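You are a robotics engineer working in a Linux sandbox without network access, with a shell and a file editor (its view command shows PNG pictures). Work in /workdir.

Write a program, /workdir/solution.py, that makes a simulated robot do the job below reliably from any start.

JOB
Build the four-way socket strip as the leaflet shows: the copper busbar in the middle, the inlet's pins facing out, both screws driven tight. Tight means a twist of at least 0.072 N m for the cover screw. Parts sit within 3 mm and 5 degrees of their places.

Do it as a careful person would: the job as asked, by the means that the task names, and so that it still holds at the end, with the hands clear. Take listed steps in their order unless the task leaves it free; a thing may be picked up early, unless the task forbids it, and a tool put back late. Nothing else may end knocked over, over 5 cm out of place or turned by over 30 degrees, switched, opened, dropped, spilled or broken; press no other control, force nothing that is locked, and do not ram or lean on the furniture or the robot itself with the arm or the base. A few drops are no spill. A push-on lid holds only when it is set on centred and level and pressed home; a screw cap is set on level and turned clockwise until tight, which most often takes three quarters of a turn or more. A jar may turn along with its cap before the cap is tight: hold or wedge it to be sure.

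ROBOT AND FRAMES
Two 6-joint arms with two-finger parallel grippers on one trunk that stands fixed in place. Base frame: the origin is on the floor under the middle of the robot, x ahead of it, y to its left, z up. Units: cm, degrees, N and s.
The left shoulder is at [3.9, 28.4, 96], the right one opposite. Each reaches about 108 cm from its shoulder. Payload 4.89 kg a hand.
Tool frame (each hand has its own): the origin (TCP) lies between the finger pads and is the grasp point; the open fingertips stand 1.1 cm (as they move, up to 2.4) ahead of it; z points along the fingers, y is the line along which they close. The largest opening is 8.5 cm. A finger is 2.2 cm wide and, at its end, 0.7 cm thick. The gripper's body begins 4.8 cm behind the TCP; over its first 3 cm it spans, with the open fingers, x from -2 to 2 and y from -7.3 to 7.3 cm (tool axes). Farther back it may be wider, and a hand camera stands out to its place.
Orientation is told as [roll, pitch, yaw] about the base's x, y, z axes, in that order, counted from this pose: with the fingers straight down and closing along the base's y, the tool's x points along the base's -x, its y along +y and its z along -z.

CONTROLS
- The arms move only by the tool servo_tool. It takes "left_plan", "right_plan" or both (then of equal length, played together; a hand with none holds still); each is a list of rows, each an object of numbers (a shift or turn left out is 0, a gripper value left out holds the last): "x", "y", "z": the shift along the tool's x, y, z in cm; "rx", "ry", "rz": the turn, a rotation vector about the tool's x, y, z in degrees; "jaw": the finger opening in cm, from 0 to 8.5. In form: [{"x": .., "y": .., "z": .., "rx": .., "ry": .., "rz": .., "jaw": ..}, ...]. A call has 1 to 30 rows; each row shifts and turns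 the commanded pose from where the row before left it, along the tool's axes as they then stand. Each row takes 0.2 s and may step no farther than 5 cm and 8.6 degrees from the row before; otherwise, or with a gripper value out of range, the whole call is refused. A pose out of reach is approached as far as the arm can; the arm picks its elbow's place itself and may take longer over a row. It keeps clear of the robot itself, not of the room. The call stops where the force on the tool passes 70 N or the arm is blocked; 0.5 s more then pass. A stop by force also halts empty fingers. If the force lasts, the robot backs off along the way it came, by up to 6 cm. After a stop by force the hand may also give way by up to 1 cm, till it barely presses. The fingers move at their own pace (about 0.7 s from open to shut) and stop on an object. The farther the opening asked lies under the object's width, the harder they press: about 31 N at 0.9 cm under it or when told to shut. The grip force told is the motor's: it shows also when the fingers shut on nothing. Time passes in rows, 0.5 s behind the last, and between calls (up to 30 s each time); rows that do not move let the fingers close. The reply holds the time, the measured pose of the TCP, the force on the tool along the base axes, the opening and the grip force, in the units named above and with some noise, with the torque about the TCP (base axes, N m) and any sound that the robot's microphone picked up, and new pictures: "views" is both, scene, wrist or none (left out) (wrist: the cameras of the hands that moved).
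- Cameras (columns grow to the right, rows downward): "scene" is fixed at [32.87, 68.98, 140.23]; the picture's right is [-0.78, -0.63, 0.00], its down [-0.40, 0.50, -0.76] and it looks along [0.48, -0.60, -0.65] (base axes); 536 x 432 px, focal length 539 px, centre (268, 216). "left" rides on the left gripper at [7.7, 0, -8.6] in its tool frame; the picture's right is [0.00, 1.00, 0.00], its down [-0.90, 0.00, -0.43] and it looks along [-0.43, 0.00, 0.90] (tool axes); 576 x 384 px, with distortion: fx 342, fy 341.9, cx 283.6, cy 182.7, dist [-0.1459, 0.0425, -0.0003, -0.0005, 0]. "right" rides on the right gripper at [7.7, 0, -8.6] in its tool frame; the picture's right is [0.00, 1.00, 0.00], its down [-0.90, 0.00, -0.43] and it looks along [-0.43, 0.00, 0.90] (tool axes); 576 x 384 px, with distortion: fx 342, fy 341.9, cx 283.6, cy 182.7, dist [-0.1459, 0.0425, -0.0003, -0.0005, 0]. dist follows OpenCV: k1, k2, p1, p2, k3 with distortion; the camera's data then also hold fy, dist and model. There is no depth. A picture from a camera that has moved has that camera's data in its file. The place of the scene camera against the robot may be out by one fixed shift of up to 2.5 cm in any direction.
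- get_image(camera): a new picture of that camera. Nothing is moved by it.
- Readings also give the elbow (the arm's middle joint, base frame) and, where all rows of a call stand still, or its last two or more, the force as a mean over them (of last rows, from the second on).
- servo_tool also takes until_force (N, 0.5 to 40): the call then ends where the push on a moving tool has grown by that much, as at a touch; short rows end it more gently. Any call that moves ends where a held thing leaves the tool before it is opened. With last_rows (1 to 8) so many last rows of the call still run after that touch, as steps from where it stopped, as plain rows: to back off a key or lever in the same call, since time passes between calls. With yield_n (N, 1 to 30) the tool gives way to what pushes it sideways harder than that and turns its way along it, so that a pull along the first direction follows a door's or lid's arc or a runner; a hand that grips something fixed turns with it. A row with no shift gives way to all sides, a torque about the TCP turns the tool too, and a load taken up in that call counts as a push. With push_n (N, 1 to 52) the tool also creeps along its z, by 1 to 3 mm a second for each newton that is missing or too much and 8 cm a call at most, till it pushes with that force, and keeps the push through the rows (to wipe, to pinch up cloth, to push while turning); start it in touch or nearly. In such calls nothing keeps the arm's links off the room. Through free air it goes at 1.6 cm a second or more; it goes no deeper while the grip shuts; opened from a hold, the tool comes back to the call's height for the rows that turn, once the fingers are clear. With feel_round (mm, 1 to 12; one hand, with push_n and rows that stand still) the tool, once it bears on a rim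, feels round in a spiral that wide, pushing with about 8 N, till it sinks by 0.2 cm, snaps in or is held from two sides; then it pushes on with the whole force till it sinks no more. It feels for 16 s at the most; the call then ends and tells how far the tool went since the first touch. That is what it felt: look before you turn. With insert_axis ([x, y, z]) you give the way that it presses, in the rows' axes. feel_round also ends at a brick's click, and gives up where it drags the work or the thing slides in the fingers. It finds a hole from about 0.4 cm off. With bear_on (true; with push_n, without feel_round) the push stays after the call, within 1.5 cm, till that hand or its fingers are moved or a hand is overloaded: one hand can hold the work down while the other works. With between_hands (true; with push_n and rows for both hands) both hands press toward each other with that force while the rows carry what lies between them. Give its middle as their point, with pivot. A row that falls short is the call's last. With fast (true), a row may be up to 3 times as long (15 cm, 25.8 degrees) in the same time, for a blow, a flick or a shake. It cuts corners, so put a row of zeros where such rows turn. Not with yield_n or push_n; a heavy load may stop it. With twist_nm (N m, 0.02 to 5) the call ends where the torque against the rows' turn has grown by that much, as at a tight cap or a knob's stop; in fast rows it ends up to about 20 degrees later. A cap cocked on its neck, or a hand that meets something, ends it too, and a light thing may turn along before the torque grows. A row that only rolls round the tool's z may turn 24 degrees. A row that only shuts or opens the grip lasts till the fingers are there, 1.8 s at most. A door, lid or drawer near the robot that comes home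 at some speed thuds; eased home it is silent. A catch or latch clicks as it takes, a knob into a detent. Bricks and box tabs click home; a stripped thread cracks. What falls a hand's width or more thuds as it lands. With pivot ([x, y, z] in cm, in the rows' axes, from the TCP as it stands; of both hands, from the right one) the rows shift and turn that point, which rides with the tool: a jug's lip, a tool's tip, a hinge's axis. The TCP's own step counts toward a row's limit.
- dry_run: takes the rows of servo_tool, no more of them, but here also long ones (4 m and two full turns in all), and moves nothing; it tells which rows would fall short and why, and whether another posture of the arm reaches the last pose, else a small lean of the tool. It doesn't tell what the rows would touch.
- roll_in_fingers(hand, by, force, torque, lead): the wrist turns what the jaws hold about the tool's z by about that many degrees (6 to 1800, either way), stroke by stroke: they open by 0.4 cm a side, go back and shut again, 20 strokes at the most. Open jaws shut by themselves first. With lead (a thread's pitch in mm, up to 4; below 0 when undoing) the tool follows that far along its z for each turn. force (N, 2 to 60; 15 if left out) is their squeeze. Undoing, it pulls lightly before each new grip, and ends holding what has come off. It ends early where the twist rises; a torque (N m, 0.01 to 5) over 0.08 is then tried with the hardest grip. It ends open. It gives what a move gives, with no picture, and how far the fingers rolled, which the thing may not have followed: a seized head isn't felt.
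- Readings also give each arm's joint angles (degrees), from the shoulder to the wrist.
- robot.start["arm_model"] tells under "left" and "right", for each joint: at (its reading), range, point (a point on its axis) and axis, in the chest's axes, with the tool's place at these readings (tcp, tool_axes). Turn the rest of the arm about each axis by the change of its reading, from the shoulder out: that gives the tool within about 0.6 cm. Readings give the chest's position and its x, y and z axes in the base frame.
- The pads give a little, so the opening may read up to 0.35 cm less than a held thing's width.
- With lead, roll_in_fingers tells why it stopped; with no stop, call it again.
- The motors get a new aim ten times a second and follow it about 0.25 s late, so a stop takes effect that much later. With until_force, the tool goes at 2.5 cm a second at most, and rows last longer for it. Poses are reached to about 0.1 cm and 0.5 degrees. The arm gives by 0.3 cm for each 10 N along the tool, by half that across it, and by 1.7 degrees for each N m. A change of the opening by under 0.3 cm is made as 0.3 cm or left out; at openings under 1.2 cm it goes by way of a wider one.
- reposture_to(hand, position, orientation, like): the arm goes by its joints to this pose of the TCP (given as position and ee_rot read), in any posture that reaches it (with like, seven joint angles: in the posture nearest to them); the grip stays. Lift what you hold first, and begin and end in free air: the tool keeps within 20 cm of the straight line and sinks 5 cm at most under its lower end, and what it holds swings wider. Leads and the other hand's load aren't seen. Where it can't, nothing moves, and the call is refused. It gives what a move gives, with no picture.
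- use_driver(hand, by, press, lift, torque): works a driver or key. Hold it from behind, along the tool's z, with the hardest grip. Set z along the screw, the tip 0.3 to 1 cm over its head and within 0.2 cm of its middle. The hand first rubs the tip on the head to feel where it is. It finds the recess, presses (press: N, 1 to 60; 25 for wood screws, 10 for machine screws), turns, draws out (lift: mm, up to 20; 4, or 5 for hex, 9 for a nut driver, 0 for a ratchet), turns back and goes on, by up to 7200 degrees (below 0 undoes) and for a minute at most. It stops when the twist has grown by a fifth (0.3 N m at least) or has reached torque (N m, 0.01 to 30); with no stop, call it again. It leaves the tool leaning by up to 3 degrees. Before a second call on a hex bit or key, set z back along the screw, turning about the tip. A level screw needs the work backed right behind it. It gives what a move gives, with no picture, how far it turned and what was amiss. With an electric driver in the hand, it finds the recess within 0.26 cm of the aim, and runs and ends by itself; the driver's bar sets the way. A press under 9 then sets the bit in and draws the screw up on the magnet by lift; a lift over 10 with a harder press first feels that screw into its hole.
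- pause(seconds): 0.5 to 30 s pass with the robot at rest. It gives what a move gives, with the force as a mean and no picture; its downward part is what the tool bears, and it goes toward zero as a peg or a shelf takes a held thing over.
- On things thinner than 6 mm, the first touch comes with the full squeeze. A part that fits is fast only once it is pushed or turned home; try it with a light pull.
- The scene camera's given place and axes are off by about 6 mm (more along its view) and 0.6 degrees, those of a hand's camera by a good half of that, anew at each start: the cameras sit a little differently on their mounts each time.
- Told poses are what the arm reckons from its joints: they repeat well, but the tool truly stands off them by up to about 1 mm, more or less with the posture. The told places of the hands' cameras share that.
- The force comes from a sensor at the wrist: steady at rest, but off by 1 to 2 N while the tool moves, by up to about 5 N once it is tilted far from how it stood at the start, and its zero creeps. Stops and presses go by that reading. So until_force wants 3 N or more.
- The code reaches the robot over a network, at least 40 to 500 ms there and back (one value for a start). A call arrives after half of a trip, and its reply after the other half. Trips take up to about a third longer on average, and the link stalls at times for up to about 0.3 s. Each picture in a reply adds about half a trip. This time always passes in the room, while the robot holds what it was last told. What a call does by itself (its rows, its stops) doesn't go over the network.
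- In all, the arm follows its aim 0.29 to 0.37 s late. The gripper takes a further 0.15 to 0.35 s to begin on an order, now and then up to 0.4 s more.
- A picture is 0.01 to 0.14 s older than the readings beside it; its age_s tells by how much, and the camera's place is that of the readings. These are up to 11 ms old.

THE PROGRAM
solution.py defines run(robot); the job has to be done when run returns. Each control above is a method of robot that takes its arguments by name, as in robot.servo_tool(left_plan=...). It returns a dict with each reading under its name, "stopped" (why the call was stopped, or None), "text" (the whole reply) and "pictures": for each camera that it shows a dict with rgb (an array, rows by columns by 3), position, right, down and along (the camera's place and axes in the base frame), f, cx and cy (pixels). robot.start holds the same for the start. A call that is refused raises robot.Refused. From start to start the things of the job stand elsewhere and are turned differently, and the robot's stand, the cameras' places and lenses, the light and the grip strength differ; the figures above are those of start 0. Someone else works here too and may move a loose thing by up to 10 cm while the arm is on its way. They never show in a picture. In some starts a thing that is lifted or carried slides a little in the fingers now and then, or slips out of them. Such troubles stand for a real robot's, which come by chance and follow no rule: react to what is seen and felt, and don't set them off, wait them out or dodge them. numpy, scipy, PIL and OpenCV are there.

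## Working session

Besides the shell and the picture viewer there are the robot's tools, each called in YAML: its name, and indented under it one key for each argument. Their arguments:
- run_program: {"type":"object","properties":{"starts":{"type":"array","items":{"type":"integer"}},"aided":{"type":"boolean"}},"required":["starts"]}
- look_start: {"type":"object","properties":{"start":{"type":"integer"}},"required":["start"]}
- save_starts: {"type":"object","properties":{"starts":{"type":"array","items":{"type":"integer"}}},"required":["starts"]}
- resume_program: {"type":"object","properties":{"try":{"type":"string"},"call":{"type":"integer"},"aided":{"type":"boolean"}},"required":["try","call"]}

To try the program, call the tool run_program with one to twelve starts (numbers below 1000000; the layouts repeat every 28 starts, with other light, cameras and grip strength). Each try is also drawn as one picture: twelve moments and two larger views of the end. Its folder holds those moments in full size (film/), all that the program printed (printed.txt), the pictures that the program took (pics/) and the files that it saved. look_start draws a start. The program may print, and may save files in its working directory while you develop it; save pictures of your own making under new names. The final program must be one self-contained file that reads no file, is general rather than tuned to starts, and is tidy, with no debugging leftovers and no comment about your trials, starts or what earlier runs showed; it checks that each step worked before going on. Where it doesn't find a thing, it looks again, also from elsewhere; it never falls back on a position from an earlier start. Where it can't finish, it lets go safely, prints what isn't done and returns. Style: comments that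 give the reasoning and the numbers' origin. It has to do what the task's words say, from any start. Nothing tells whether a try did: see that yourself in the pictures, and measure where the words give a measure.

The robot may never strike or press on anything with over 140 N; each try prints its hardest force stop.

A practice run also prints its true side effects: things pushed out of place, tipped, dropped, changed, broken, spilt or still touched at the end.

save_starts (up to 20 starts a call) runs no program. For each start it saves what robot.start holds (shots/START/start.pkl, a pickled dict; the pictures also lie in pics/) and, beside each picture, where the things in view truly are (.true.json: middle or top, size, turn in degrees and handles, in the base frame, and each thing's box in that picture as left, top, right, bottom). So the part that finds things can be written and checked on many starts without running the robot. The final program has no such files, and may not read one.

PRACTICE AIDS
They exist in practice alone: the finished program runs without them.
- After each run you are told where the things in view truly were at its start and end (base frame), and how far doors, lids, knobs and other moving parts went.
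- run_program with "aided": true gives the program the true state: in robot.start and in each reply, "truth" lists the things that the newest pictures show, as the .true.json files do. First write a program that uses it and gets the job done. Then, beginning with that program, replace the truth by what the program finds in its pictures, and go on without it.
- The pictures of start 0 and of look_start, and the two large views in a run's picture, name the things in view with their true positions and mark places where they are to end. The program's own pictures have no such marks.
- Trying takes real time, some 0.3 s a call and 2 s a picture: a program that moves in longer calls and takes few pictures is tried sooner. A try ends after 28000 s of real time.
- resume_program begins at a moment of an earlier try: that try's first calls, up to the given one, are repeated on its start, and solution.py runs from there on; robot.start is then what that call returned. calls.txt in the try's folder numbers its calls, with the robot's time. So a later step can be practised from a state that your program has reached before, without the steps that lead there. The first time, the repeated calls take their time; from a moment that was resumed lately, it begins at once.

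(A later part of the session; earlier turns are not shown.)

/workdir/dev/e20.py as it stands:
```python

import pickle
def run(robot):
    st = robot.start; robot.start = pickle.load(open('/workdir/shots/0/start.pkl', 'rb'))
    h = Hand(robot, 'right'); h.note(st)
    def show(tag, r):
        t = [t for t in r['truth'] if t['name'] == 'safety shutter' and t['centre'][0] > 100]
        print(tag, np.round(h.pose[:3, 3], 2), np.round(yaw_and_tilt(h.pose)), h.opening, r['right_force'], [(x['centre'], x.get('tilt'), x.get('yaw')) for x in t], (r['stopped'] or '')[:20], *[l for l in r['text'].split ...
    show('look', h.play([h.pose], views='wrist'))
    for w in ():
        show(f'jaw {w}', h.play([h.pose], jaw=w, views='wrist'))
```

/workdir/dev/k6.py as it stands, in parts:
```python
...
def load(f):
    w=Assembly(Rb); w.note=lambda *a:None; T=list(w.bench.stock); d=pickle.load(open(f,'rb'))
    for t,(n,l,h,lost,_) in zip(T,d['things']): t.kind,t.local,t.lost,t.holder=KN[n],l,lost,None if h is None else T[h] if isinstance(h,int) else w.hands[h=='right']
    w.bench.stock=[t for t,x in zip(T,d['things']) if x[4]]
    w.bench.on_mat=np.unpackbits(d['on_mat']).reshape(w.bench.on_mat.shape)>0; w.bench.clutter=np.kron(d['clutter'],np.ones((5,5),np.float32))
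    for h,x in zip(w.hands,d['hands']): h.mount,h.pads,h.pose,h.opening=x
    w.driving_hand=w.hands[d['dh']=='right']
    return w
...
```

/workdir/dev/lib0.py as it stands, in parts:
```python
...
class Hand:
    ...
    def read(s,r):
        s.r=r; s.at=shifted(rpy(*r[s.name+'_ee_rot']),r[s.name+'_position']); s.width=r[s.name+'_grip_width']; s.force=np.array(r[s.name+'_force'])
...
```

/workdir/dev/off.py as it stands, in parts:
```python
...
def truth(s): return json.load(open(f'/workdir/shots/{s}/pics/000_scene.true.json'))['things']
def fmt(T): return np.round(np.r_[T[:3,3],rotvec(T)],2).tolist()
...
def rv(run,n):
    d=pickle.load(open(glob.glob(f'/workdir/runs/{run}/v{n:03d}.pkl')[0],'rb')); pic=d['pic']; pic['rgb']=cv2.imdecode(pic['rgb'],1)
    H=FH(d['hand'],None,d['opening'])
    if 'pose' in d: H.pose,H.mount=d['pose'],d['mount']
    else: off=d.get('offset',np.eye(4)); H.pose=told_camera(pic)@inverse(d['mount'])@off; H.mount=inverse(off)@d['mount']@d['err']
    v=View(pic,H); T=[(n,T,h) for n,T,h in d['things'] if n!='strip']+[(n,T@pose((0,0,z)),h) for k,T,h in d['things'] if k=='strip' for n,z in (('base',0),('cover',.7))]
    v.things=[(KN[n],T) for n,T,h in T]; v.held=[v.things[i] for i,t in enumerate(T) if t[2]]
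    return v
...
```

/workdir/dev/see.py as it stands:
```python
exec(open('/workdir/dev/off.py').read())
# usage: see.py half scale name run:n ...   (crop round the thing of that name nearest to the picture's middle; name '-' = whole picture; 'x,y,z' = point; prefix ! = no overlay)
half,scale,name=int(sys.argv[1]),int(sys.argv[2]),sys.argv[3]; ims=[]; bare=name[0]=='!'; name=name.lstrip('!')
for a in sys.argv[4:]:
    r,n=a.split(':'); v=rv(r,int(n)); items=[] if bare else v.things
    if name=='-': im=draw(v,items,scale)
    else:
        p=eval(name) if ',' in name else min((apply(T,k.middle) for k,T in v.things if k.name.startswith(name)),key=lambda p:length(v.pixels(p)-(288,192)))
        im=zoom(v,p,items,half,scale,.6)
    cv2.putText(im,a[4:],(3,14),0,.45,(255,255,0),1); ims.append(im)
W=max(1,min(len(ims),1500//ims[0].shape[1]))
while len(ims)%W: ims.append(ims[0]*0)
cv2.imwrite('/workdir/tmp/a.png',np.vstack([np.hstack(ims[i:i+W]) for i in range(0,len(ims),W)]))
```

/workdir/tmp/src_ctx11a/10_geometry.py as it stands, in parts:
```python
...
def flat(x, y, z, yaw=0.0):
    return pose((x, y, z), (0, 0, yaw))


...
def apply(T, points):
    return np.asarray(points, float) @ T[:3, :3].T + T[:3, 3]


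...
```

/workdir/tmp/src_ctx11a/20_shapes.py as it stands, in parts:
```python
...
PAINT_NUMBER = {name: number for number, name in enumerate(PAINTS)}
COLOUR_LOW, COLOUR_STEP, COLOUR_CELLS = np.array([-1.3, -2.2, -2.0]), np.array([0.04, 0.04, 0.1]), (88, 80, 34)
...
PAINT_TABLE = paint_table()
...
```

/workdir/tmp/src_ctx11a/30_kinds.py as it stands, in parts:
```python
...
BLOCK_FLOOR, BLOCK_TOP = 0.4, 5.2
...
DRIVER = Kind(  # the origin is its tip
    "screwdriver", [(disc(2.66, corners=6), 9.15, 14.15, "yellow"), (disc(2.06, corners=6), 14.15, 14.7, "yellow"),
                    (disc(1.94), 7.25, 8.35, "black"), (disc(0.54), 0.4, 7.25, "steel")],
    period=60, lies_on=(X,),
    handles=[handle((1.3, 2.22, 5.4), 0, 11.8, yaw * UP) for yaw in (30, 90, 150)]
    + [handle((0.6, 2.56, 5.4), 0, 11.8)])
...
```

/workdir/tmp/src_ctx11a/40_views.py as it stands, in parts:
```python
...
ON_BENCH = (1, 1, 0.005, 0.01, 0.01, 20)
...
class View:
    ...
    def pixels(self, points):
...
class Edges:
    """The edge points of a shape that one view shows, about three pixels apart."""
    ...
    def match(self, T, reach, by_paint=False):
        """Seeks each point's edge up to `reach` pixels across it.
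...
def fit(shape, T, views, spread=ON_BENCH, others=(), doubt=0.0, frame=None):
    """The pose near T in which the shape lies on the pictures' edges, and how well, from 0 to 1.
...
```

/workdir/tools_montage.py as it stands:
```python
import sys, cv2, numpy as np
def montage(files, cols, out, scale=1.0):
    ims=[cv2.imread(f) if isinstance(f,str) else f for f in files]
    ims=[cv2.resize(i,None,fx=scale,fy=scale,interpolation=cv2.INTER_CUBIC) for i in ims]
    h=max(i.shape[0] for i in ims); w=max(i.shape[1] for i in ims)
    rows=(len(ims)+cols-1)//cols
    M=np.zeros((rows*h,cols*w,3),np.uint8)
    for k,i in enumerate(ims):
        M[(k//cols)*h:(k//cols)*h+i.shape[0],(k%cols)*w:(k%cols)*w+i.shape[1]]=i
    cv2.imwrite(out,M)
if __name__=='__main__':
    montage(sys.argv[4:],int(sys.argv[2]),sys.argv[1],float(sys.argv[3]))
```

resume_program:
  try: "051_start39"
  call: 227
  aided: true

```text
start 39: the program ran to its end; ended at 627 s after 5 calls; force stops 0; side effects: none; picture: runs/052_start39/film.png
truly, at the start (base frame, cm): strip base middle [75.3, -7.5, 75.7], turned -91.0 degrees; brass busbar middle [60.6, 18.8, 74.8], turned 81.0 degrees; copper busbar middle [75.5, 31.5, 74.8], turned -92.0 degrees; brass busbar middle [70.1, 21.5, 75.2], turned -84.0 degrees; socket insert middle [82.3, 46.8, 75.1], turned 103.0 degrees; safety shutter middle [60.2, 4.0, 74.5], turned 125.0 degrees; socket insert middle [80.2, 14.5, 75.1], turned 99.0 degrees; safety shutter middle [64.0, -52.7, 74.5], turned -169.0 degrees; socket insert middle [83.8, 33.2, 75.1], turned -1.0 degrees; safety shutter middle [106.8, -24.7, 74.5], turned -162.0 degrees; socket insert middle [66.8, 1.1, 75.1], turned -29.0 degrees; safety shutter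 middle [73.3, -31.8, 74.5], turned -117.0 degrees; power inlet middle [62.9, -16.6, 75.2], turned 168.0 degrees; overload cutout middle [59.8, -34.9, 75.8], turned 124.0 degrees; surge block middle [80.6, -40.3, 75.1], turned 170.0 degrees; rocker unit middle [65.5, -42.5, 75.9], turned 142.0 degrees
truly, at the end (base frame, cm): strip base middle [75.3, -7.5, 75.7], turned -91.0 degrees; brass busbar middle [76.6, -12.3, 75.2], turned 89.0 degrees; copper busbar middle [75.2, -12.3, 75.2], turned -90.0 degrees; brass busbar middle [73.9, -12.3, 75.2], turned -91.0 degrees; socket insert middle [75.3, -5.7, 75.5], turned 90.0 degrees; safety shutter middle [60.2, 4.0, 74.5], turned 125.0 degrees; socket insert middle [75.2, -10.1, 75.5], turned 89.0 degrees; safety shutter middle [64.0, -52.7, 74.5], turned -169.0 degrees; socket insert middle [75.2, -14.5, 75.5], turned -90.0 degrees; safety shutter middle [112.9, -25.6, 74.5], turned -170.0 degrees; socket insert middle [75.2, -18.9, 75.5], turned -90.0 degrees; safety shutter middle [73.3, -31.8, 74.5], turned -117.0 degrees; power inlet middle [62.9, -16.6, 75.2], turned 168.0 degrees; overload cutout middle [59.8, -34.9, 75.8], turned 124.0 degrees; surge block middle [80.6, -40.3, 75.1], turned 170.0 degrees; rocker unit middle [65.5, -42.5, 75.9], turned 142.0 degrees
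look [106.22 -25.03  76.76] [-162.   36.] 4.99 [-0.3, 0.5, -2.2] [([112.9, -25.6, 74.5], 0, -170.0)] 
jaw 3.6 [106.22 -25.03  76.76] [-162.   36.] 3.61 [-0.4, 0.3, -2.1] [([112.9, -25.6, 74.5], 0, -170.0)] 
jaw 3.1 [106.22 -25.03  76.76] [-162.   36.] 3.12 [-0.5, 0.5, -2.2] [([112.9, -25.6, 74.5], 0, -170.0)] 
jaw 2.6 [106.22 -25.03  76.76] [-162.   36.] 2.6 [-0.3, 0.5, -2.0] [([112.9, -25.6, 74.5], 0, -170.0)] 
jaw 0 [106.22 -25.03  76.76] [-162.   36.] 0.0 [-0.2, 0.5, -2.1] [([112.9, -25.6, 74.5], 0, -170.0)]
```

```bash
cd /workdir && sed -i 's/for w in (3.6, 3.1, 2.6, 0):/for w in ():/' dev/e20.py && cat src/*.py dev/e20.py > solution.py && python3 - <<'EOF'
exec(open('/workdir/dev/off.py').read())
d=pickle.load(open('/workdir/runs/051_start81/v044.pkl','rb'))
for n,T,h in d['things']:
    if 'block' in n and 'surge' not in n: print(n, fmt(T))
print([ (t['name'],t['centre']) for t in truth(25)][:3])
EOF
python3 dev/see.py 70 2 "screwdriver's" 051_start81:5 051_start81:6 051_start81:7 051_start81:8 051_start81:9 051_start81:45
```

```text
screwdriver's block [76.24, -47.27, 74.0, 0.0, -0.0, 89.73]
screw block [87.92, -33.29, 74.0, -0.0, 0.0, 91.27]
[('strip base', [76.8, -6.2, 75.7]), ('brass busbar', [61.4, 28.2, 74.8]), ('copper busbar', [85.7, 13.7, 74.8])]Traceback (most recent call last):
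  File "/workdir/dev/see.py", line 8, in <module>
    p=eval(name) if ',' in name else min((apply(T,k.middle) for k,T in v.things if k.name.startswith(name)),key=lambda p:length(v.pixels(p)-(288,192)))
                                     ~~~^^^^^^^^^^^^^^^^^^^^^^^^^^^^^^^^^^^^^^^^^^^^^^^^^^^^^^^^^^^^^^^^^^^^^^^^^^^^^^^^^^^^^^^^^^^^^^^^^^^^^^^^^^^^^^^
ValueError: min() iterable argument is empty
```

View /workdir/tmp/a.png

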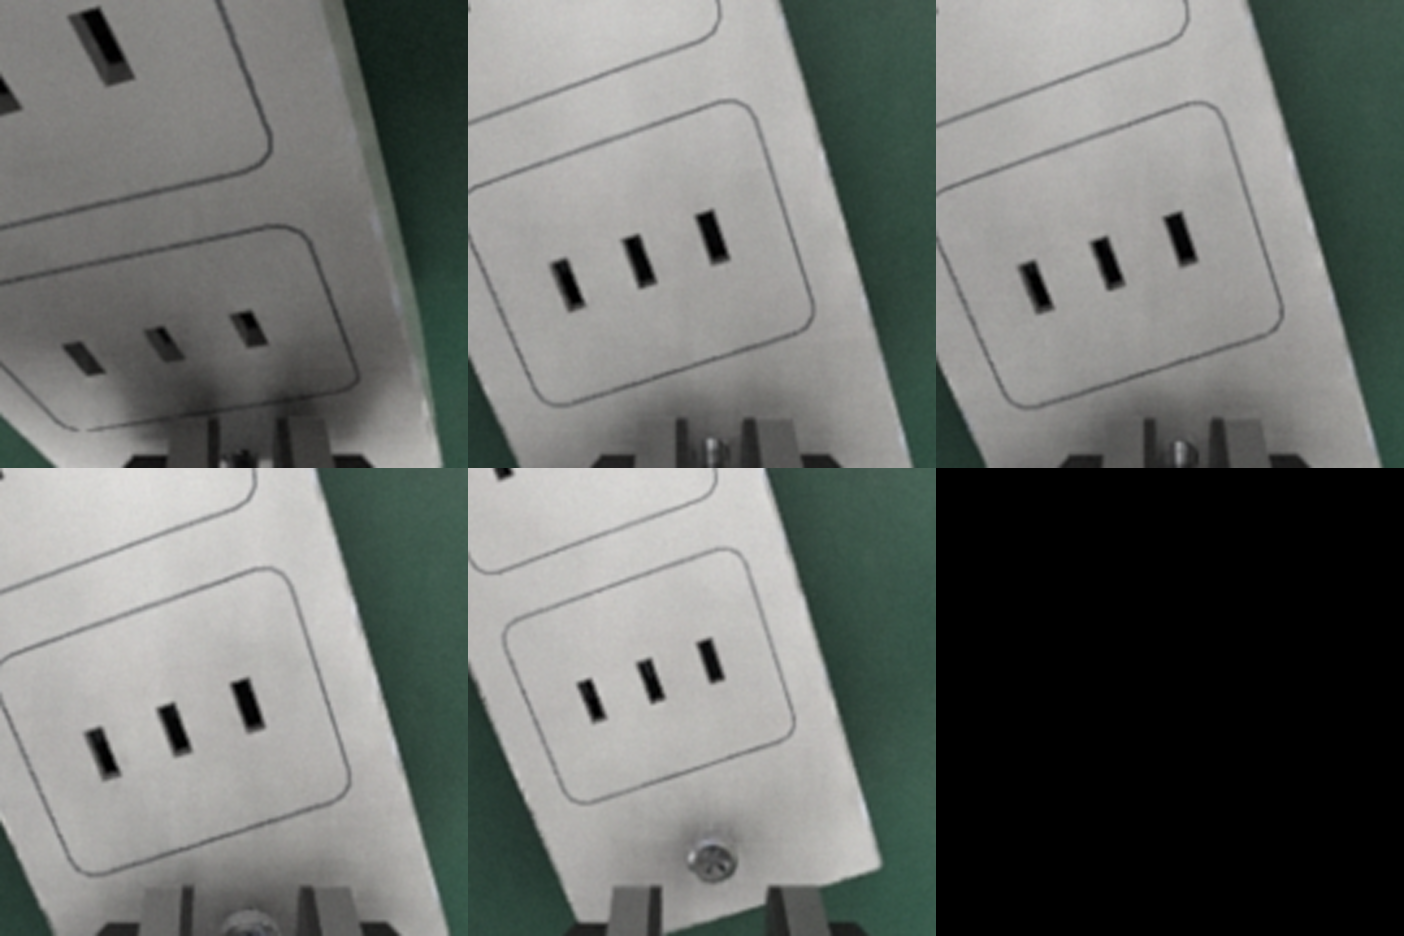

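resume_program:
  try: "051_start39"
  call: 225
  aided: true

```text
start 39: the program ran to its end; ended at 618 s after 1 calls; force stops 0; side effects: none; picture: runs/053_start39/film.png
truly, at the start (base frame, cm): strip base middle [75.3, -7.5, 75.7], turned -91.0 degrees; brass busbar middle [60.6, 18.8, 74.8], turned 81.0 degrees; copper busbar middle [75.5, 31.5, 74.8], turned -92.0 degrees; brass busbar middle [70.1, 21.5, 75.2], turned -84.0 degrees; socket insert middle [82.3, 46.8, 75.1], turned 103.0 degrees; safety shutter middle [60.2, 4.0, 74.5], turned 125.0 degrees; socket insert middle [80.2, 14.5, 75.1], turned 99.0 degrees; safety shutter middle [64.0, -52.7, 74.5], turned -169.0 degrees; socket insert middle [83.8, 33.2, 75.1], turned -1.0 degrees; safety shutter middle [106.8, -24.7, 74.5], turned -162.0 degrees; socket insert middle [66.8, 1.1, 75.1], turned -29.0 degrees; safety shutter middle [73.3, -31.8, 74.5], turned -117.0 degrees; power inlet middle [62.9, -16.6, 75.2], turned 168.0 degrees; overload cutout middle [59.8, -34.9, 75.8], turned 124.0 degrees; surge block middle [80.6, -40.3, 75.1], turned 170.0 degrees; rocker unit middle [65.5, -42.5, 75.9], turned 142.0 degrees
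truly, at the end (base frame, cm): strip base middle [75.3, -7.5, 75.7], turned -91.0 degrees; brass busbar middle [76.6, -12.3, 75.2], turned 89.0 degrees; copper busbar middle [75.2, -12.3, 75.2], turned -90.0 degrees; brass busbar middle [73.9, -12.3, 75.2], turned -91.0 degrees; socket insert middle [75.3, -5.7, 75.5], turned 90.0 degrees; safety shutter middle [60.2, 4.0, 74.5], turned 125.0 degrees; socket insert middle [75.2, -10.1, 75.5], turned 89.0 degrees; safety shutter middle [64.0, -52.7, 74.5], turned -169.0 degrees; socket insert middle [75.2, -14.5, 75.5], turned -90.0 degrees; safety shutter middle [112.9, -25.6, 74.5], turned -170.0 degrees; socket insert middle [75.2, -18.9, 75.5], turned -90.0 degrees; safety shutter middle [73.3, -31.8, 74.5], turned -117.0 degrees; power inlet middle [62.9, -16.6, 75.2], turned 168.0 degrees; overload cutout middle [59.8, -34.9, 75.8], turned 124.0 degrees; surge block middle [80.6, -40.3, 75.1], turned 170.0 degrees; rocker unit middle [65.5, -42.5, 75.9], turned 142.0 degrees
look [106.36 -25.    81.28] [-162.   35.] 4.99 [-0.8, -0.2, -1.5] [([112.9, -25.6, 74.5], 0, -170.0)]
```

```bash
cd /workdir && python3 dev/see.py 80 2 '!76.24,-47.27,82' 051_start81:5 051_start81:6 051_start81:8 051_start81:45 051_start81:46 051_start81:47 051_start81:25 051_start81:28; cat src/40_views.py | sed -n 1,345p
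```

```text
# ---------------------------------------------------------------------------------------------
# Seeing: models are laid over the hand cameras' pictures and pulled onto the edges there
# ---------------------------------------------------------------------------------------------

# Spreads (shifts, then turns) by which a fit may move a thing.
ON_BENCH = (1, 1, 0.005, 0.01, 0.01, 20)
ANY_POSE = (1, 1, 1, 15, 15, 20)


def tip_reach(opening):
    """How far the fingertips stand ahead of the TCP; they swing on links 5.7 cm long."""
    return 2.4 - 5.7 + math.sqrt(5.7 ** 2 - ((opening - 1.3) / 2) ** 2)


def finger_boxes(opening, margin=0.0):
    """Pads, their backings, knuckles and links in the tool frame, as the other hand sees them."""
    tip = tip_reach(opening)
    boxes = [(2.2, 0, 0.7, 3.75, 0), (1.6, 0.7, 1.35, 3.75, 0.55), (3, 0, 3.3, 6, 3.7), (4, 1, 3.9, 11, 5.6)]
    return [(oblong(width + 2 * margin, outer - inner + 2 * margin, 0, side * (opening + inner + outer) / 2),
             tip - back - margin, tip - front + margin)
            for width, inner, outer, back, front in boxes for side in (-1, 1)]


class View:
    """A picture of a hand's camera.

    The camera's place is reckoned from the tool's, so that the two share their errors.
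    """

    def __init__(self, picture, hand):
        self.picture, self.hand, self.tool = picture, hand, hand.pose
        self.fingers = Solid(finger_boxes(hand.opening + 0.3, 0.15) + [(oblong(4.4, 9), -9, -4.4)])
        self.image = cv2.GaussianBlur(picture["rgb"].astype(np.float32), (0, 0), 0.7)
        self.height, self.width = self.image.shape[:2]
        self.colours = self._colour_cells()
        # The median over 31 pixels wipes out what is as thin as a screw.
        self.stands_out = np.clip(length(np.log((self.image + 8) / (cv2.medianBlur(picture["rgb"], 31) + 8.0))) / 0.25, 0, 1)

    def _colour_cells(self):
        red, green, blue = np.moveaxis(np.log(self.image + 8), 2, 0)
        colour = np.dstack([red - green, blue - green, (red + green + blue) / 3])
        mat = (colour[..., 0] < -0.2) & (colour[..., 1] < 0.1) & (green > 3.6)
        usual = np.median(colour[mat], axis=0) if mat.sum() > 500 else np.array([-0.35, -0.14, 4.5])
        mat &= (np.abs(colour - usual) < (0.15, 0.1, 0.8)).all(2)
        # Shadows and glare change slowly over the bench, so the mat's brightness is taken locally.
        sums = cv2.blur(np.dstack([mat * (colour[..., 2] - usual[2]), mat]), (121, 121))
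        colour -= usual
        colour[..., 2] -= sums[..., 0] / (sums[..., 1] + 0.02)
        cell = np.round((colour - COLOUR_LOW) / COLOUR_STEP).astype(int)
        return np.ravel_multi_index(np.moveaxis(cell, 2, 0), COLOUR_CELLS, mode="clip").astype(np.int32)

    @property
    def camera(self):
        return self.tool @ self.hand.mount

    def pixels(self, points):
        seen = apply(inverse(self.camera), points)
        x, y = np.moveaxis(seen[..., :2] / np.maximum(seen[..., 2:], 0.1), -1, 0)
        k1, k2, p1, p2, k3 = self.picture["dist"]
        r = np.minimum(x * x + y * y, 2.0)  # the lens model only holds as far as the corners
        radial = 1 + r * (k1 + r * (k2 + r * k3))
        u = x * radial + 2 * p1 * x * y + p2 * (r + 2 * x * x)
        v = y * radial + 2 * p2 * x * y + p1 * (r + 2 * y * y)
        return np.stack([self.picture["f"] * u + self.picture["cx"], self.picture["fy"] * v + self.picture["cy"]], -1)

    def shows(self, points, others=()):
        """Which points lie in the picture with neither the fingers nor `others` in front."""
        pixels = self.pixels(points)
        shown = ((pixels > 4) & (pixels < (self.width - 5, self.height - 5))).all(1)
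        for solid, T in [(self.fingers, self.tool), *others]:
            back = inverse(T)
            shown[shown] = ~solid.hides(apply(back, points[shown]), apply(back, self.camera[:3, 3]))
        return shown

    def covered_by(self, others):
        """Mask of the pixels that belong to these things, with a seam of 2 pixels."""
        mask = np.zeros((self.height, self.width), np.uint8)
        for solid, T in others:
            for corners in solid.corners:
                a, b = np.split(apply(T, corners), 2)
                for part in np.linspace(0, 0.75, 4):  # in pieces, since the lens bends long edges
                    ring = np.vstack([c + share * (np.roll(c, 1, 0) - c) for c in (a, b) for share in (part, part + 0.25)])
                    cv2.fillConvexPoly(mask, cv2.convexHull(np.round(self.pixels(ring)).astype(np.int32)), 1)
        return cv2.dilate(mask, np.ones((5, 5), np.uint8)) > 0

    def paint_at(self, pixels, paint):
        """How well these pixels go with a paint. Steel is told from white and grey by being on thin things only."""
        u, v = np.moveaxis(np.round(pixels).astype(int), -1, 0)
        at = np.clip(v, 0, self.height - 1), np.clip(u, 0, self.width - 1)
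        return PAINT_TABLE[paint, self.colours[at]] * np.where(paint == PAINT_NUMBER["steel"], self.stands_out[at], 1)

    def shades_at(self, pixels):
        """The logarithms of red, green and blue at a table of pixels."""
        return np.log(cv2.remap(self.image, pixels.astype(np.float32), None, cv2.INTER_LINEAR) + 8)


class Edges:
    """The edge points of a shape that one view shows, about three pixels apart."""

    def __init__(self, view, shape, T, others=()):
        self.view, self.shape = view, shape
        eye = apply(inverse(T), view.camera[:3, 3])
        self.pixels_per_cm = view.picture["f"] / length(eye - shape.middle)
        index, outline = shape.facing(eye, self.pixels_per_cm * shape.SPACING / 2.5)
        shown = view.shows(apply(T, shape.points[index]), others)
        self.index, self.outline = index[shown], outline[shown]

    def match(self, T, reach, by_paint=False):
        """Seeks each point's edge up to `reach` pixels across it.

        By paint, only the outline is sought, as the place where the thing's colour ends: that is
        coarse, but is not led astray by other edges. Returns the points, the pixels that each moves
        across its edge per cm of shift, the pixels that it has to move, and how sure that is.
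        """
        view, shape, index = self.view, self.shape, self.index
        points = apply(T, shape.points[index])
        at = view.pixels(points)
        rates = np.stack([view.pixels(points + 0.01 * axis) - at for axis in AXES], -1) / 0.01 @ T[:3, :3]
        along = unit(np.einsum("npk,nk->np", rates, shape.tangents[index]))
        across = np.c_[-along[:, 1], along[:, 0]]
        rate = np.einsum("npk,np->nk", rates, across)
        outward = np.where(self.outline[:, None], (shape.face1 + shape.face2)[index], shape.brighter[index])
        side = np.sign((rate * outward).sum(1))[:, None]
        # A rounded edge's outline lies inside that of a sharp one.
        inset = sum(np.abs((rate * face[index]).sum(1)) for face in (shape.face1, shape.face2)) - length(rate)
        at = at - (shape.ROUNDING * inset * (self.outline & ~shape.smooth[index]))[:, None] * side * across
        steps = np.arange(-reach - 1, reach + 1.1, 0.5)
        lines = at[:, None] + steps[:, None] * across[:, None]
        lines = np.stack([lines + k * along[:, None] for k in (-1, 0, 1)]).astype(np.float32)
        paint = shape.paint[index, None]
        self.painted = view.paint_at(at[:, None] - side[..., None] * across[:, None] * [[0.8], [1.6], [2.6]], paint).max(1)
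        if by_paint:
            profile = ndimage.gaussian_filter1d(view.paint_at(lines, paint).mean(0), 1.5, axis=1)
            slope = np.maximum(-side * (profile[:, 2:] - profile[:, :-2]), 0) * self.outline[:, None] * 50
        else:
            profile = sum(cv2.remap(view.image, line, None, cv2.INTER_CUBIC) for line in lines) / 3
            change = profile[:, 2:] - profile[:, :-2]
            hole = (side != 0) & ~self.outline[:, None]  # a hole is darker than its rim
            slope = np.where(hole, np.maximum(side * change.sum(2) / math.sqrt(3), 0), length(change))
        before, slope, after, steps = slope[:, :-2], slope[:, 1:-1], slope[:, 2:], steps[2:-2]
        peak = (slope >= before) & (slope > after)
        best = np.arange(len(index)), np.argmax(peak * np.sqrt(slope) * np.exp(-0.5 * (steps / reach) ** 2), axis=1)
        between = 0.5 * (before - after)[best] / np.minimum((before - 2 * slope + after)[best], -1e-6)
        sure = peak[best] * np.clip((slope[best] - 2) / 8, 0, 1)  # the grain makes slopes of about 2
        return points, rate @ T[:3, :3].T, steps[best[1]] + 0.5 * np.clip(between, -1, 1), sure


def pose_rates(points, rate, frame):
    """Pixels per cm and per degree when the points shift and turn in the given frame."""
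    turn = np.radians(np.cross(points - frame[:3, 3], rate))
    return np.hstack([rate @ frame[:3, :3], turn @ frame[:3, :3]])


def robust_step(rates, misses, sure, reach, spread, so_far, worth=150):
    """Least squares that discounts stray edges and holds the sum of the steps to `spread`."""
    stiffness = 1 / np.square(spread)
    sure = sure * min(1, worth / len(sure))  # neighbouring points err alike, so more tell no more
    step = np.zeros(len(spread))
    for _ in range(5):
        weight = sure / (1 + ((misses - rates @ step) / (0.25 * reach)) ** 2)
        step = np.linalg.solve(rates.T @ (rates * weight[:, None]) + np.diag(stiffness),
                               rates.T @ (weight * misses) - stiffness * so_far)
    return step


def fit(shape, T, views, spread=ON_BENCH, others=(), doubt=0.0, frame=None):
    """The pose near T in which the shape lies on the pictures' edges, and how well, from 0 to 1.

    `doubt` is how many cm T may be off. `spread` is told in `frame`, or about the shape's middle.
    """
    frame = pose(apply(T, shape.middle)) if frame is None else frame
    rounds = [(doubt * share, True) for share in (1, 1, 0.6, 0.4) if doubt]
    rounds += [(0.15, False), (0.1, False), (0, False), (0, False)]
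    so_far, edges = np.zeros(6), []
    for number, (slack, by_paint) in enumerate(rounds):
        if number % 2 == 0:
            edges = [e for e in (Edges(view, shape, T, others) for view in views) if len(e.index) > 8]
        if not edges:
            return T, 0.0
        reach = max(2, min(25, round(slack * max(e.pixels_per_cm for e in edges))))
        points, rate, misses, sure = map(np.concatenate, zip(*[e.match(T, reach, by_paint) for e in edges]))
        step = robust_step(pose_rates(points, rate, frame), misses, sure, reach, spread, so_far)
        T = frame @ pose(step[:3], step[3:]) @ inverse(frame) @ T
        frame = frame @ pose(step[:3])
        so_far += step
    outline = np.concatenate([e.outline for e in edges])
    found = sure / (1 + (misses / np.maximum(0.9, 0.045 * length(rate))) ** 4)
    painted = np.concatenate([e.painted for e in edges])
    return T, float(np.average(np.where(outline, found * painted, found), weights=np.where(outline, 1, 0.5)))


def fit_in_jaws(shape, T, view, others, pads):
    """Like `fit` for a held thing. The `pads` square it, but it may be off along their x, or have slid down.

    Seen from so near, a dark thing's colours tell little, so it is judged by its edges alone, and
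    most by those that a shift would have moved. One view hardly tells the two kinds of shift apart
    in a small thing, so a slide has to fit clearly better.
    """
    across, down = (0.1, 0.05, 0.01, 0.03, 0.05, 0.1), (0.01, 0.05, 0.1, 0.03, 0.05, 0.1)
    starts = [(x * X, across) for x in (0, -0.15, 0.15, -0.3, 0.3)]
    starts += [(z * UP, down) for z in np.arange(0.2, min(2.7, np.ptp(shape.hull[:, 2]) - 0.3), 0.2)]
    if shape is SCREW:  # its head is too short to be squared well, and a slide along its length does no harm
        starts = [(0 * X, (0.02, 0.05, 0.01, 0.03, 0.05, 3))]
    if shape is DRIVER:  # it is seen end on, so that a shift across would be taken for a slide along it
        pads, starts = T, [(-z * UP, (0.005, 0.005, 0.1, 0.01, 0.01, 3)) for z in np.arange(-0.4, 2.7, 0.2)]
    fits = [(0.0, T, 0.0)]
    for shift, spread in starts:
        found, _ = fit(shape, shifted(T, pads[:3, :3] @ shift), [view], spread, others, frame=pads)
        edges = Edges(view, shape, found, others)
        if len(edges.index) > 8:
            _, rate, misses, sure = edges.match(found, 3)
            weights = np.abs(rate @ view.camera[:3, 1]) + 0.3 * length(rate)
            quality = np.average(sure * (np.abs(misses) < 1.5), weights=weights)
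            x, _, z = np.abs((found - T)[:3, 3] @ pads[:3, :3])
            fits.append((quality - 0.5 * x - min(0.5 * z, 0.1), found, quality))
    return max(fits, key=lambda found: found[0])[1:]


def mark_contrast(kind, T, views, others):
    """How plainly a kind's marks show at T: about 0.1 if they are missing, over 0.4 if they are there."""
    contrasts, weights = [0.25], [0.5]  # what is told of marks that are out of sight
    for view in views:
        eye = apply(inverse(T), view.camera[:3, 3])
        facing = T @ flat(0, 0, 0, math.degrees(math.atan2(eye[1], eye[0]))) if kind is SCREW else T
        points = apply(facing, kind.marks)
        pixels = view.pixels(points)
        shades = view.shades_at(pixels)
        sharp = np.clip(length(pixels[:, 1] - pixels[:, 2]) / 2 - 2.5, 0, 1)  # the blur is about three pixels wide
        contrasts += [*length(shades[:, 1:] - shades[:, :1]).min(1)]
        weights += [*sharp * view.shows(points[:, 0], [(kind, facing), *others])]
    return np.average(contrasts, weights=weights)


def find_head(hole, views):
    """Seeks a screw's head over a hole in the cover, as a circle that is darker than the white around it.

    Gives the middle of the head's underside in the hole's frame, and how plainly it shows, from 0 to 1.
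    """
    places = np.mgrid[-0.9:0.91:0.06, -0.9:0.91:0.06, -0.2:1.6:0.06].reshape(3, -1).T
    circle, plain = disc(2, corners=24), 0
    for view in views:
        middles = view.pixels(apply(hole, places))[:, None]
        radius = 0.44 * view.picture["f"] / length((view.camera - hole)[:3, 3])
        inside, outside = (view.shades_at(middles + (radius + step) * circle).mean(2) for step in (-1.5, 1.5))
        plain += np.sqrt(np.clip((outside - inside) / 0.3, 0, 1)).mean(1) / len(views)
    return places[np.argmax(plain)], plain.max()


def right_way_round(kind, T, views, others):
    """T, or the pose with half a turn more on the bench if the marks show clearly better there."""
    other = turned(T, 180 * UP, apply(T, kind.middle))
    if len(kind.marks) and mark_contrast(kind, other, views, others) > mark_contrast(kind, T, views, others) + 0.1:
        return other
    return T


def calibrate(hand, shape, T, views):
    """Corrects the camera's mount so that all views put the shape in one place.

    The arm errs by up to 1 mm with its posture, so each view may shift the shape by that much.
    Returns the place and the share of edges that agree to within a pixel.
    """
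    spread = (1, 1, 0.001, 0.01, 0.01, 5) + (0.5, 0.5, 0.8, 0.6, 0.6, 0.6) + (0.15,) * 3 * len(views)
    so_far = np.zeros(len(spread))
    for reach, by_paint in [(25, True), (20, True), (12, True), (8, True), (5, False), (3, False)] + 3 * [(2, False)]:
        matches = []
        for view, own, shift in zip(views, np.eye(len(views)), so_far[12:].reshape(-1, 3)):
            edges = Edges(view, shape, shifted(T, shift))
            if len(edges.index) > 8:
                points, rate, misses, sure = edges.match(shifted(T, shift), reach, by_paint)
                rates = [pose_rates(points, rate, T), -pose_rates(points, rate, view.camera), np.kron(own, rate)]
                matches.append((np.hstack(rates), misses, sure))
        rates, misses, sure = map(np.concatenate, zip(*matches))
        step = robust_step(rates, misses, sure, reach, spread, so_far, 900)
        T = T @ pose(step[:3], step[3:6])
        hand.mount = hand.mount @ pose(step[6:9], step[9:12])
        so_far += step
    return T, float(np.mean(sure * (np.abs(misses) < 1)))


def grid_over(area, cell):
    return np.stack(np.meshgrid(np.arange(*area[0], cell), np.arange(*area[1], cell), indexing="ij"), -1)


def paint_signs(views, points, paints, others):
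    """Each view's sign of these paints at a grid of points; NaN where it shows `others` or nothing."""
    flat_points = points.reshape(-1, 3)
    signs = np.full((len(views), len(flat_points)), np.nan, np.float32)
    for sign, view in zip(signs, views):
        shown = view.shows(flat_points)
        pixels = view.pixels(flat_points[shown])
        covered = view.covered_by(others)[tuple(np.round(pixels[:, ::-1].T).astype(int))]
        sign[shown] = np.where(covered, np.nan, np.max([view.paint_at(pixels, paint) for paint in paints], axis=0))
    return signs.reshape(-1, *points.shape[:-1])


def likely_places(kind, rest, size, views, area, floor, others, count):
    """Poses at which the bench, seen from above, shows a patch of that size in that kind's paints.

    `floor` gives the height under points, and NaN where nothing can lie.
    """
    cell = 0.2 if size.min() < 1.5 else 0.3 if size.min() < 5 else 0.5
    grid = grid_over(area, cell)
    level = apply(rest, kind.middle)[2] if kind is SCREW else apply(rest, kind.corners[0])[:, 2].max() - 0.1
    signs = paint_signs(views, np.dstack([grid, np.nan_to_num(floor(grid)) + level]), kind.paints, others)
    # What lies at another height shows at other places from view to view, hence the least sign.
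    mean = np.nansum(signs, 0) / np.maximum(np.isfinite(signs).sum(0), 1)
    patch = (mean + np.nan_to_num(np.fmin.reduce(signs))).astype(np.float32) / 2
    half = int(length(size) / 2 / cell) + 4
    offsets = cell * np.stack(np.mgrid[-half:half + 1, -half:half + 1], -1)
    yaws = np.linspace(0, 180, max(6, int(3 * size.max())), endpoint=False)
    answers = []
    for yaw in yaws:
        outside = (np.abs(offsets @ flat(0, 0, 0, yaw)[:2, :2]) - size / 2).max(2) / cell
        inner, rim = np.clip(0.5 - outside, 0, 1), (outside > 1) & (outside < 3.5)
        answers.append(cv2.filter2D(patch, -1, inner / inner.sum() - 0.7 * rim / rim.sum()))
    answer = np.max(answers, 0) * np.isfinite(floor(grid))
    places = []
    while len(places) < count and answer.max() > 0.08:
        peak = np.unravel_index(np.argmax(answer), answer.shape)
        places.append(flat(*grid[peak], floor(grid[peak]), yaws[np.argmax([a[peak] for a in answers])]))
        answer[(np.abs((grid - grid[peak]) @ places[-1][:2, :2]) < 0.6 * size + 0.6).all(2)] = 0
    return places


def mat_around(footprint, size, views, others):
    """The share of bare mat in what the views show closely around a footprint of that size."""
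    ring = apply(footprint, [(*point, 0) for a, b, _ in sides(oblong(*size + 1.2)) for point in np.linspace(a, b, 6)])
    signs = [view.paint_at(view.pixels(ring), PAINT_NUMBER["mat"])[view.shows(ring, others)] for view in views]
    return np.mean(np.concatenate([[1.0], *signs]) > 0.08)


def judge(kind, T, views, others):
    """A factor on the quality of a fit at a new place: thin evidence and missing marks count against it."""
    shown = sum(view.shows(apply(T, kind.points[::7]), others).mean() for view in views)
    factor = np.interp(shown, (0.3, 1, 2), (0.3, 0.9, 1))
    if len(kind.marks):
        contrasts = (0.25, 0.4, 0.5) if kind is SCREW else (0.1, 0.25, 0.4)
        factor *= np.interp(mark_contrast(kind, T, views, others), contrasts, (0.4, 0.9, 1))
    return factor


def search(kind, rests, views, area, floor, others, count, spread=ON_BENCH):
```

View /workdir/tmp/a.png

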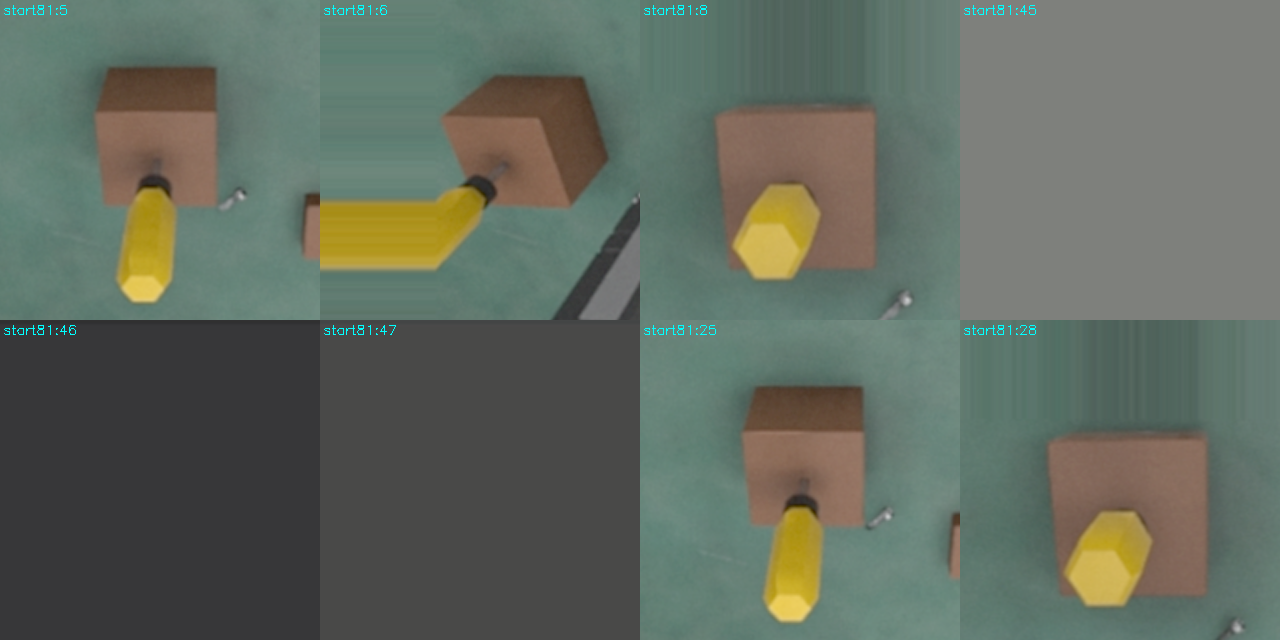

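```bash
cd /workdir && export OMP_NUM_THREADS=1 OPENBLAS_NUM_THREADS=1 && sed -n 1,66p src/30_kinds.py && python3 - <<'EOF'
exec(open('/workdir/dev/off.py').read())
d=pickle.load(open('/workdir/runs/051_start81/v044.pkl','rb'))
B=[T for n,T,h in d['things'] if n.startswith("screwdriver's")][0]
vs=[rv('051_start81',n) for n in (25,26,27,28)]; oth=vs[0].things
for yaw in (0,30):
    T,q=fit(DRIVER,B@flat(0,0,BLOCK_FLOOR,yaw),vs,ON_BENCH,oth,doubt=.6); print(fmt(T),q)
    for v in vs:
        e=Edges(v,DRIVER,T,oth)
        if len(e.index)>8:
            _,rate,miss,sure=e.match(T,2); print('  n',len(e.index),'found',np.mean(sure*(abs(miss)<1)).round(2),'painted',e.painted[e.outline].mean().round(2))
v=vs[0]
for z in (10,12,14,14.7):
    u=np.round(v.pixels(apply(B,[0,0,z+.4]))).astype(int); c=np.array(np.unravel_index(v.colours[u[1],u[0]],COLOUR_CELLS))*COLOUR_STEP+COLOUR_LOW
    print(z,v.image[u[1],u[0]],c,PAINT_TABLE[PAINT_NUMBER['yellow'],v.colours[u[1],u[0]]])
print(v.image[u[1],u[0]-40])
EOF
```

```text
# ---------------------------------------------------------------------------------------------
# The things of the job. Sizes were measured in close-up pictures; the origin is the middle of
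# the foot, and x runs along the strip, away from the inlet.
# ---------------------------------------------------------------------------------------------


def handle(size, x, z, turn=(0, 0, 0)):
    """A box by which a thing may be gripped: its pose, in which y is the closing line, and size."""
    return pose((x, 0, z), turn), np.array(size, float)


def mark(x, y, z, left, right):
    """A spot that differs in colour from the places at these two y beside it."""
    return [(x, y, z), (x, left, z), (x, right, z)]


class Kind(Shape):
    """A sort of thing.

    period:  the turn about its z after which it is the same again
    lies_on: the sides on which it can lie, the usual one first
    handles: where it may be gripped, best first; by default its first prism, either way
    marks:   small features that tell which way round it is, where its outline hardly does
    """

    def __init__(self, name, prisms, holes=(), period=180, lies_on=(-UP,), handles=None, marks=()):
        super().__init__(prisms, holes)
        self.name, self.period, self.marks = name, period, np.array(marks)
        # It is sought as a patch in the paints of its first prism and of what stands over that.
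        self.paints = sorted({PAINT_NUMBER[paint] for _, _, top, paint in prisms if top >= prisms[0][2]})
        self.patch = np.vstack([corners for corners, (*_, paint) in zip(self.corners, prisms)
                                if PAINT_NUMBER[paint] in self.paints])
        volumes = [cv2.contourArea(np.float32(outline)) * (top - foot) for outline, foot, top, _ in prisms]
        self.balance = np.average([corners.mean(0) for corners in self.corners], axis=0, weights=volumes)
        sx, sy, sz = np.ptp(self.corners[0], axis=0)
        self.handles = handles or [handle((sx, sy, sz), 0, sz / 2), handle((sy, sx, sz), 0, sz / 2, 90 * UP)]
        self.rests = [self._resting_on(side) for side in lies_on]

    def alike(self, T):
        """All poses in which it looks as it does at T."""
        return [T @ flat(0, 0, 0, yaw) for yaw in range(0, 360, self.period)]

    def _resting_on(self, side):
        """Its pose over the origin when it lies on the stable face nearest to that side."""
        faces = ConvexHull(self.hull).equations
        depth = faces[:, :3] @ self.balance + faces[:, 3]
        under = self.balance - depth[:, None] * faces[:, :3]
        stable = faces[(under @ faces[:, :3].T + faces[:, 3] < 0.005).all(1), :3]
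        T = pose(turn=turn_between(stable[np.argmax(stable @ side)], -UP))
        return shifted(T, -np.r_[apply(T, self.middle)[:2], apply(T, self.hull)[:, 2].min()])


@functools.cache
def assembled(kind, parts):
    """That kind with parts standing in it, each (kind, x, y, z, yaw), as one shape."""
    prisms, holes = list(kind.prisms), list(kind.holes)
    for part, x, y, z, yaw in parts:
        turn = flat(0, 0, 0, yaw)[:2, :2].T
        prisms += [(outline @ turn + (x, y), foot + z, top + z, paint) for outline, foot, top, paint in part.prisms]
        holes += [(outline @ turn + (x, y), rim + z) for outline, rim in part.holes]
    prisms.sort(key=lambda prism: -np.ptp(prism[0], axis=0).prod() * (prism[2] - prism[1]))
    return Kind(kind.name, prisms, holes, kind.period) if parts else kind


[75.96, -46.92, 74.4, 0.0, 0.0, 86.77] 0.09358183466044108
  n 173 found 0.26 painted 0.28
  n 59 found 0.1 painted 0.15
  n 186 found 0.05 painted 0.15
[76.21, -46.99, 74.4, 0.0, -0.0, 132.42] 0.07737968275315298
  n 174 found 0.28 painted 0.29
  n 68 found 0.11 painted 0.19
  n 184 found 0.03 painted 0.26
10 [98.34 74.21 14.62] [ 0.62 -1.16 -0.3 ] 0.06765071
12 [132.91 100.82   3.62] [ 0.62 -2.12 -0.3 ] 0.23353282
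14 [145.31 110.36   5.6 ] [ 0.62 -2.04 -0.2 ] 0.34015206
14.7 [156.52 120.31   8.  ] [ 0.58 -1.96 -0.1 ] 0.47245386
[53.87 80.2  68.09]
```

```bash
cd /workdir && grep -n "PAINT" src/20_shapes.py; sed -n '/^# Paints/,/^PAINT_TABLE/p' src/20_shapes.py | head -5; sed -n 100,143p src/20_shapes.py; grep -n "PAINTS = " -B12 -A32 src/*.py | cut -d- -f3- | head -70
```

```text
10:PAINTS = {
30:PAINT_NUMBER = {name: number for number, name in enumerate(PAINTS)}
38:    for hue_tolerance, line in PAINTS.values():
48:PAINT_TABLE = paint_table()
133:        rest = np.r_[unit(b - a), face1, face2, brighter, smooth, PAINT_NUMBER[paint]]
        return hidden


class Shape(Solid):
    """A painted body with points along its edges. A hole is (outline, height of its rim)."""

    SPACING = 0.1
    ROUNDING = 0.07  # radius of the moulded edges

    def __init__(self, prisms, holes=()):
        super().__init__(prisms)
        self.prisms, self.holes, edges = prisms, holes, []
        for outline, foot, top, paint in prisms:
            walls = sides(outline)
            for k, (a, b, out) in enumerate(walls):
                edges += self._edge([*a, top], [*b, top], out, UP, paint)
                edges += self._edge([*a, foot], [*b, foot], out, -UP, paint)
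                edges += self._edge([*a, foot], [*a, top], out, walls[k - 1][2], paint, smooth=len(walls) > 8)
        for outline, rim in holes:
            for a, b, out in sides(outline):
                edges += self._edge([*a, rim], [*b, rim], UP, UP, prisms[0][3], brighter=out)
        edges = np.array(edges)
        points, _, face1, face2, brighter = np.split(edges[:, :15], 5, axis=1)
        # Where two prisms join, an edge of one is no edge of the whole; nor is the rim of a filled hole.
        edges = edges[~self.contains(points + 0.02 * face1 - 0.01 * face2 - 0.1 * brighter)
                      & ~self.contains(points + 0.02 * face2 - 0.01 * face1)]
        self.points, self.tangents, self.face1, self.face2, self.brighter = np.split(edges[:, :15], 5, axis=1)
        self.smooth, self.paint = edges[:, 15] > 0, edges[:, 16].astype(int)
        self.rank = np.arange(len(edges)) * 0.618034 % 1  # thins the points out evenly from afar

    def _edge(self, a, b, face1, face2, paint, smooth=False, brighter=(0, 0, 0)):
        a, b = np.array(a, float), np.array(b, float)
        count = max(1, round(length(b - a) / self.SPACING))
        rest = np.r_[unit(b - a), face1, face2, brighter, smooth, PAINT_NUMBER[paint]]
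        return [np.r_[a + (k + 0.5) / count * (b - a), rest] for k in range(count)]

    def facing(self, eye, share):
        """That share of the edge points which face `eye`, and which of them lie on an outline."""
        sight = eye - self.points
        front1, front2 = (sight * self.face1).sum(1) > 0, (sight * self.face2).sum(1) > 0
        outline = front1 != front2
        index = np.flatnonzero(np.where(self.smooth, outline, front1 | front2) & (self.rank < share))
        index = index[~self.hides(self.points[index], eye)]
        return index, outline[index]


# ---------------------------------------------------------------------------------------------
# Colours
# ---------------------------------------------------------------------------------------------

# A colour is told relative to the bench's green mat around it, which cancels the light and the
# camera's cast: (log red/green, log blue/green, log brightness). Each paint is a line through
# this space, measured from faces in shadow to faces in glare, and a tolerance of its hue.
src/20_shapes.py:10:PAINTS = {
    "mat": (0.07, [(0, 0, -0.7), (0, 0, 0.1), (0.04, 0.02, 0.3)]),
    "black": (0.09, [(0, 0, -1.0), (-0.05, -0.02, -1.5), (0.07, 0.05, -1.9), (0.1, 0.05, -1.1), (0.35, 0.16, -0.9),
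                     (0.35, 0.16, -0.1)]),
    "grey": (0.06, [(0.25, 0.15, -0.7), (0.31, 0.2, -0.2), (0.32, 0.18, 0.6)]),
    "white": (0.07, [(0.22, 0.12, -0.1), (0.33, 0.16, 0.6), (0.33, 0.14, 1.2)]),
    "steel": (0.07, [(0.2, 0.09, -0.5), (0.25, 0.12, 0.2), (0.33, 0.15, 0.8)]),
    "cream": (0.06, [(0.3, -0.05, -0.3), (0.35, -0.03, 0.2), (0.44, 0.01, 0.65), (0.41, 0.03, 1.0)]),
    "brass": (0.11, [(0.85, -1.15, -1.1), (0.75, -0.75, -0.7), (0.35, -0.65, -0.6), (0.55, -0.45, 0.2),
                     (0.4, -0.27, 0.8)]),
    "copper": (0.10, [(1.2, -0.6, -1.1), (0.68, -0.43, -0.9), (0.95, -0.3, -0.1), (0.72, -0.15, 0.3),
                      (0.6, -0.12, 0.7)]),
    "wood": (0.10, [(0.6, -0.5, -1.5), (0.95, -0.3, -0.7), (0.75, -0.14, -0.2), (0.62, -0.04, 0.05),
                    (0.6, -0.12, -0.5), (0.65, -0.2, -1.0)]),
    "red": (0.15, [(1.9, 0, -1.4), (1.4, -0.04, -0.8), (1.8, 0.05, -0.2), (1.3, 0.11, 0.25), (1.0, 0.1, 0.45)]),
    "orange": (0.12, [(1.0, -1.4, -0.6), (0.91, -1.15, 0.15), (0.85, -0.7, 0.45), (0.75, -0.42, 0.65)]),
    "yellow": (0.15, [(0.62, -2.0, -0.9), (0.62, -1.7, -0.1), (0.55, -0.7, 0.55)]),
    "blue": (0.14, [(-0.45, 0.62, -1.1), (-0.45, 0.65, -0.5), (-0.2, 0.62, 0.15), (0, 0.52, 0.5)]),
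    "green": (0.12, [(-0.95, -0.53, -1.1), (-0.85, -0.52, -0.55), (-0.5, -0.38, -0.05), (-0.3, -0.25, 0.2)]),
}
PAINT_NUMBER = {name: number for number, name in enumerate(PAINTS)}
COLOUR_LOW, COLOUR_STEP, COLOUR_CELLS = np.array([-1.3, -2.2, -2.0]), np.array([0.04, 0.04, 0.1]), (88, 80, 34)


def paint_table():
    """How well each cell of the colour space goes with each paint, from 0 to 1."""
    cells = COLOUR_LOW + COLOUR_STEP * np.indices(COLOUR_CELLS).reshape(3, -1).T
    table = []
    for hue_tolerance, line in PAINTS.values():
        scale = 1 / np.array([hue_tolerance, hue_tolerance, 0.15])
        nearest = np.inf
        for a, b in zip(line * scale, line[1:] * scale):
            along = np.clip((cells * scale - a) @ (b - a) / length(b - a) ** 2, 0, 1)
```

save_starts:
  starts: [1000,1001,1002,1003,1004,1005,1006,1007,1008,1009,1010,1011,1012,1013,1014,1015,1016,1017,1018,1019]

```text
shots/1000: start.pkl, pics/000_scene.true.json, pics/000_right.true.json, pics/000_left.true.json
shots/1001: start.pkl, pics/000_scene.true.json, pics/000_right.true.json, pics/000_left.true.json
shots/1002: start.pkl, pics/000_scene.true.json, pics/000_right.true.json, pics/000_left.true.json
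shots/1003: start.pkl, pics/000_scene.true.json, pics/000_right.true.json, pics/000_left.true.json
shots/1004: start.pkl, pics/000_scene.true.json, pics/000_right.true.json, pics/000_left.true.json
shots/1005: start.pkl, pics/000_scene.true.json, pics/000_right.true.json, pics/000_left.true.json
shots/1006: start.pkl, pics/000_scene.true.json, pics/000_right.true.json, pics/000_left.true.json
shots/1007: start.pkl, pics/000_scene.true.json, pics/000_right.true.json, pics/000_left.true.json
shots/1008: start.pkl, pics/000_scene.true.json, pics/000_right.true.json, pics/000_left.true.json
shots/1009: start.pkl, pics/000_scene.true.json, pics/000_right.true.json, pics/000_left.true.json
shots/1010: start.pkl, pics/000_scene.true.json, pics/000_right.true.json, pics/000_left.true.json
shots/1011: start.pkl, pics/000_scene.true.json, pics/000_right.true.json, pics/000_left.true.json
shots/1012: start.pkl, pics/000_scene.true.json, pics/000_right.true.json, pics/000_left.true.json
shots/1013: start.pkl, pics/000_scene.true.json, pics/000_right.true.json, pics/000_left.true.json
shots/1014: start.pkl, pics/000_scene.true.json, pics/000_right.true.json, pics/000_left.true.json
shots/1015: start.pkl, pics/000_scene.true.json, pics/000_right.true.json, pics/000_left.true.json
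shots/1016: start.pkl, pics/000_scene.true.json, pics/000_right.true.json, pics/000_left.true.json
shots/1017: start.pkl, pics/000_scene.true.json, pics/000_right.true.json, pics/000_left.true.json
shots/1018: start.pkl, pics/000_scene.true.json, pics/000_right.true.json, pics/000_left.true.json
shots/1019: start.pkl, pics/000_scene.true.json, pics/000_right.true.json, pics/000_left.true.json
```

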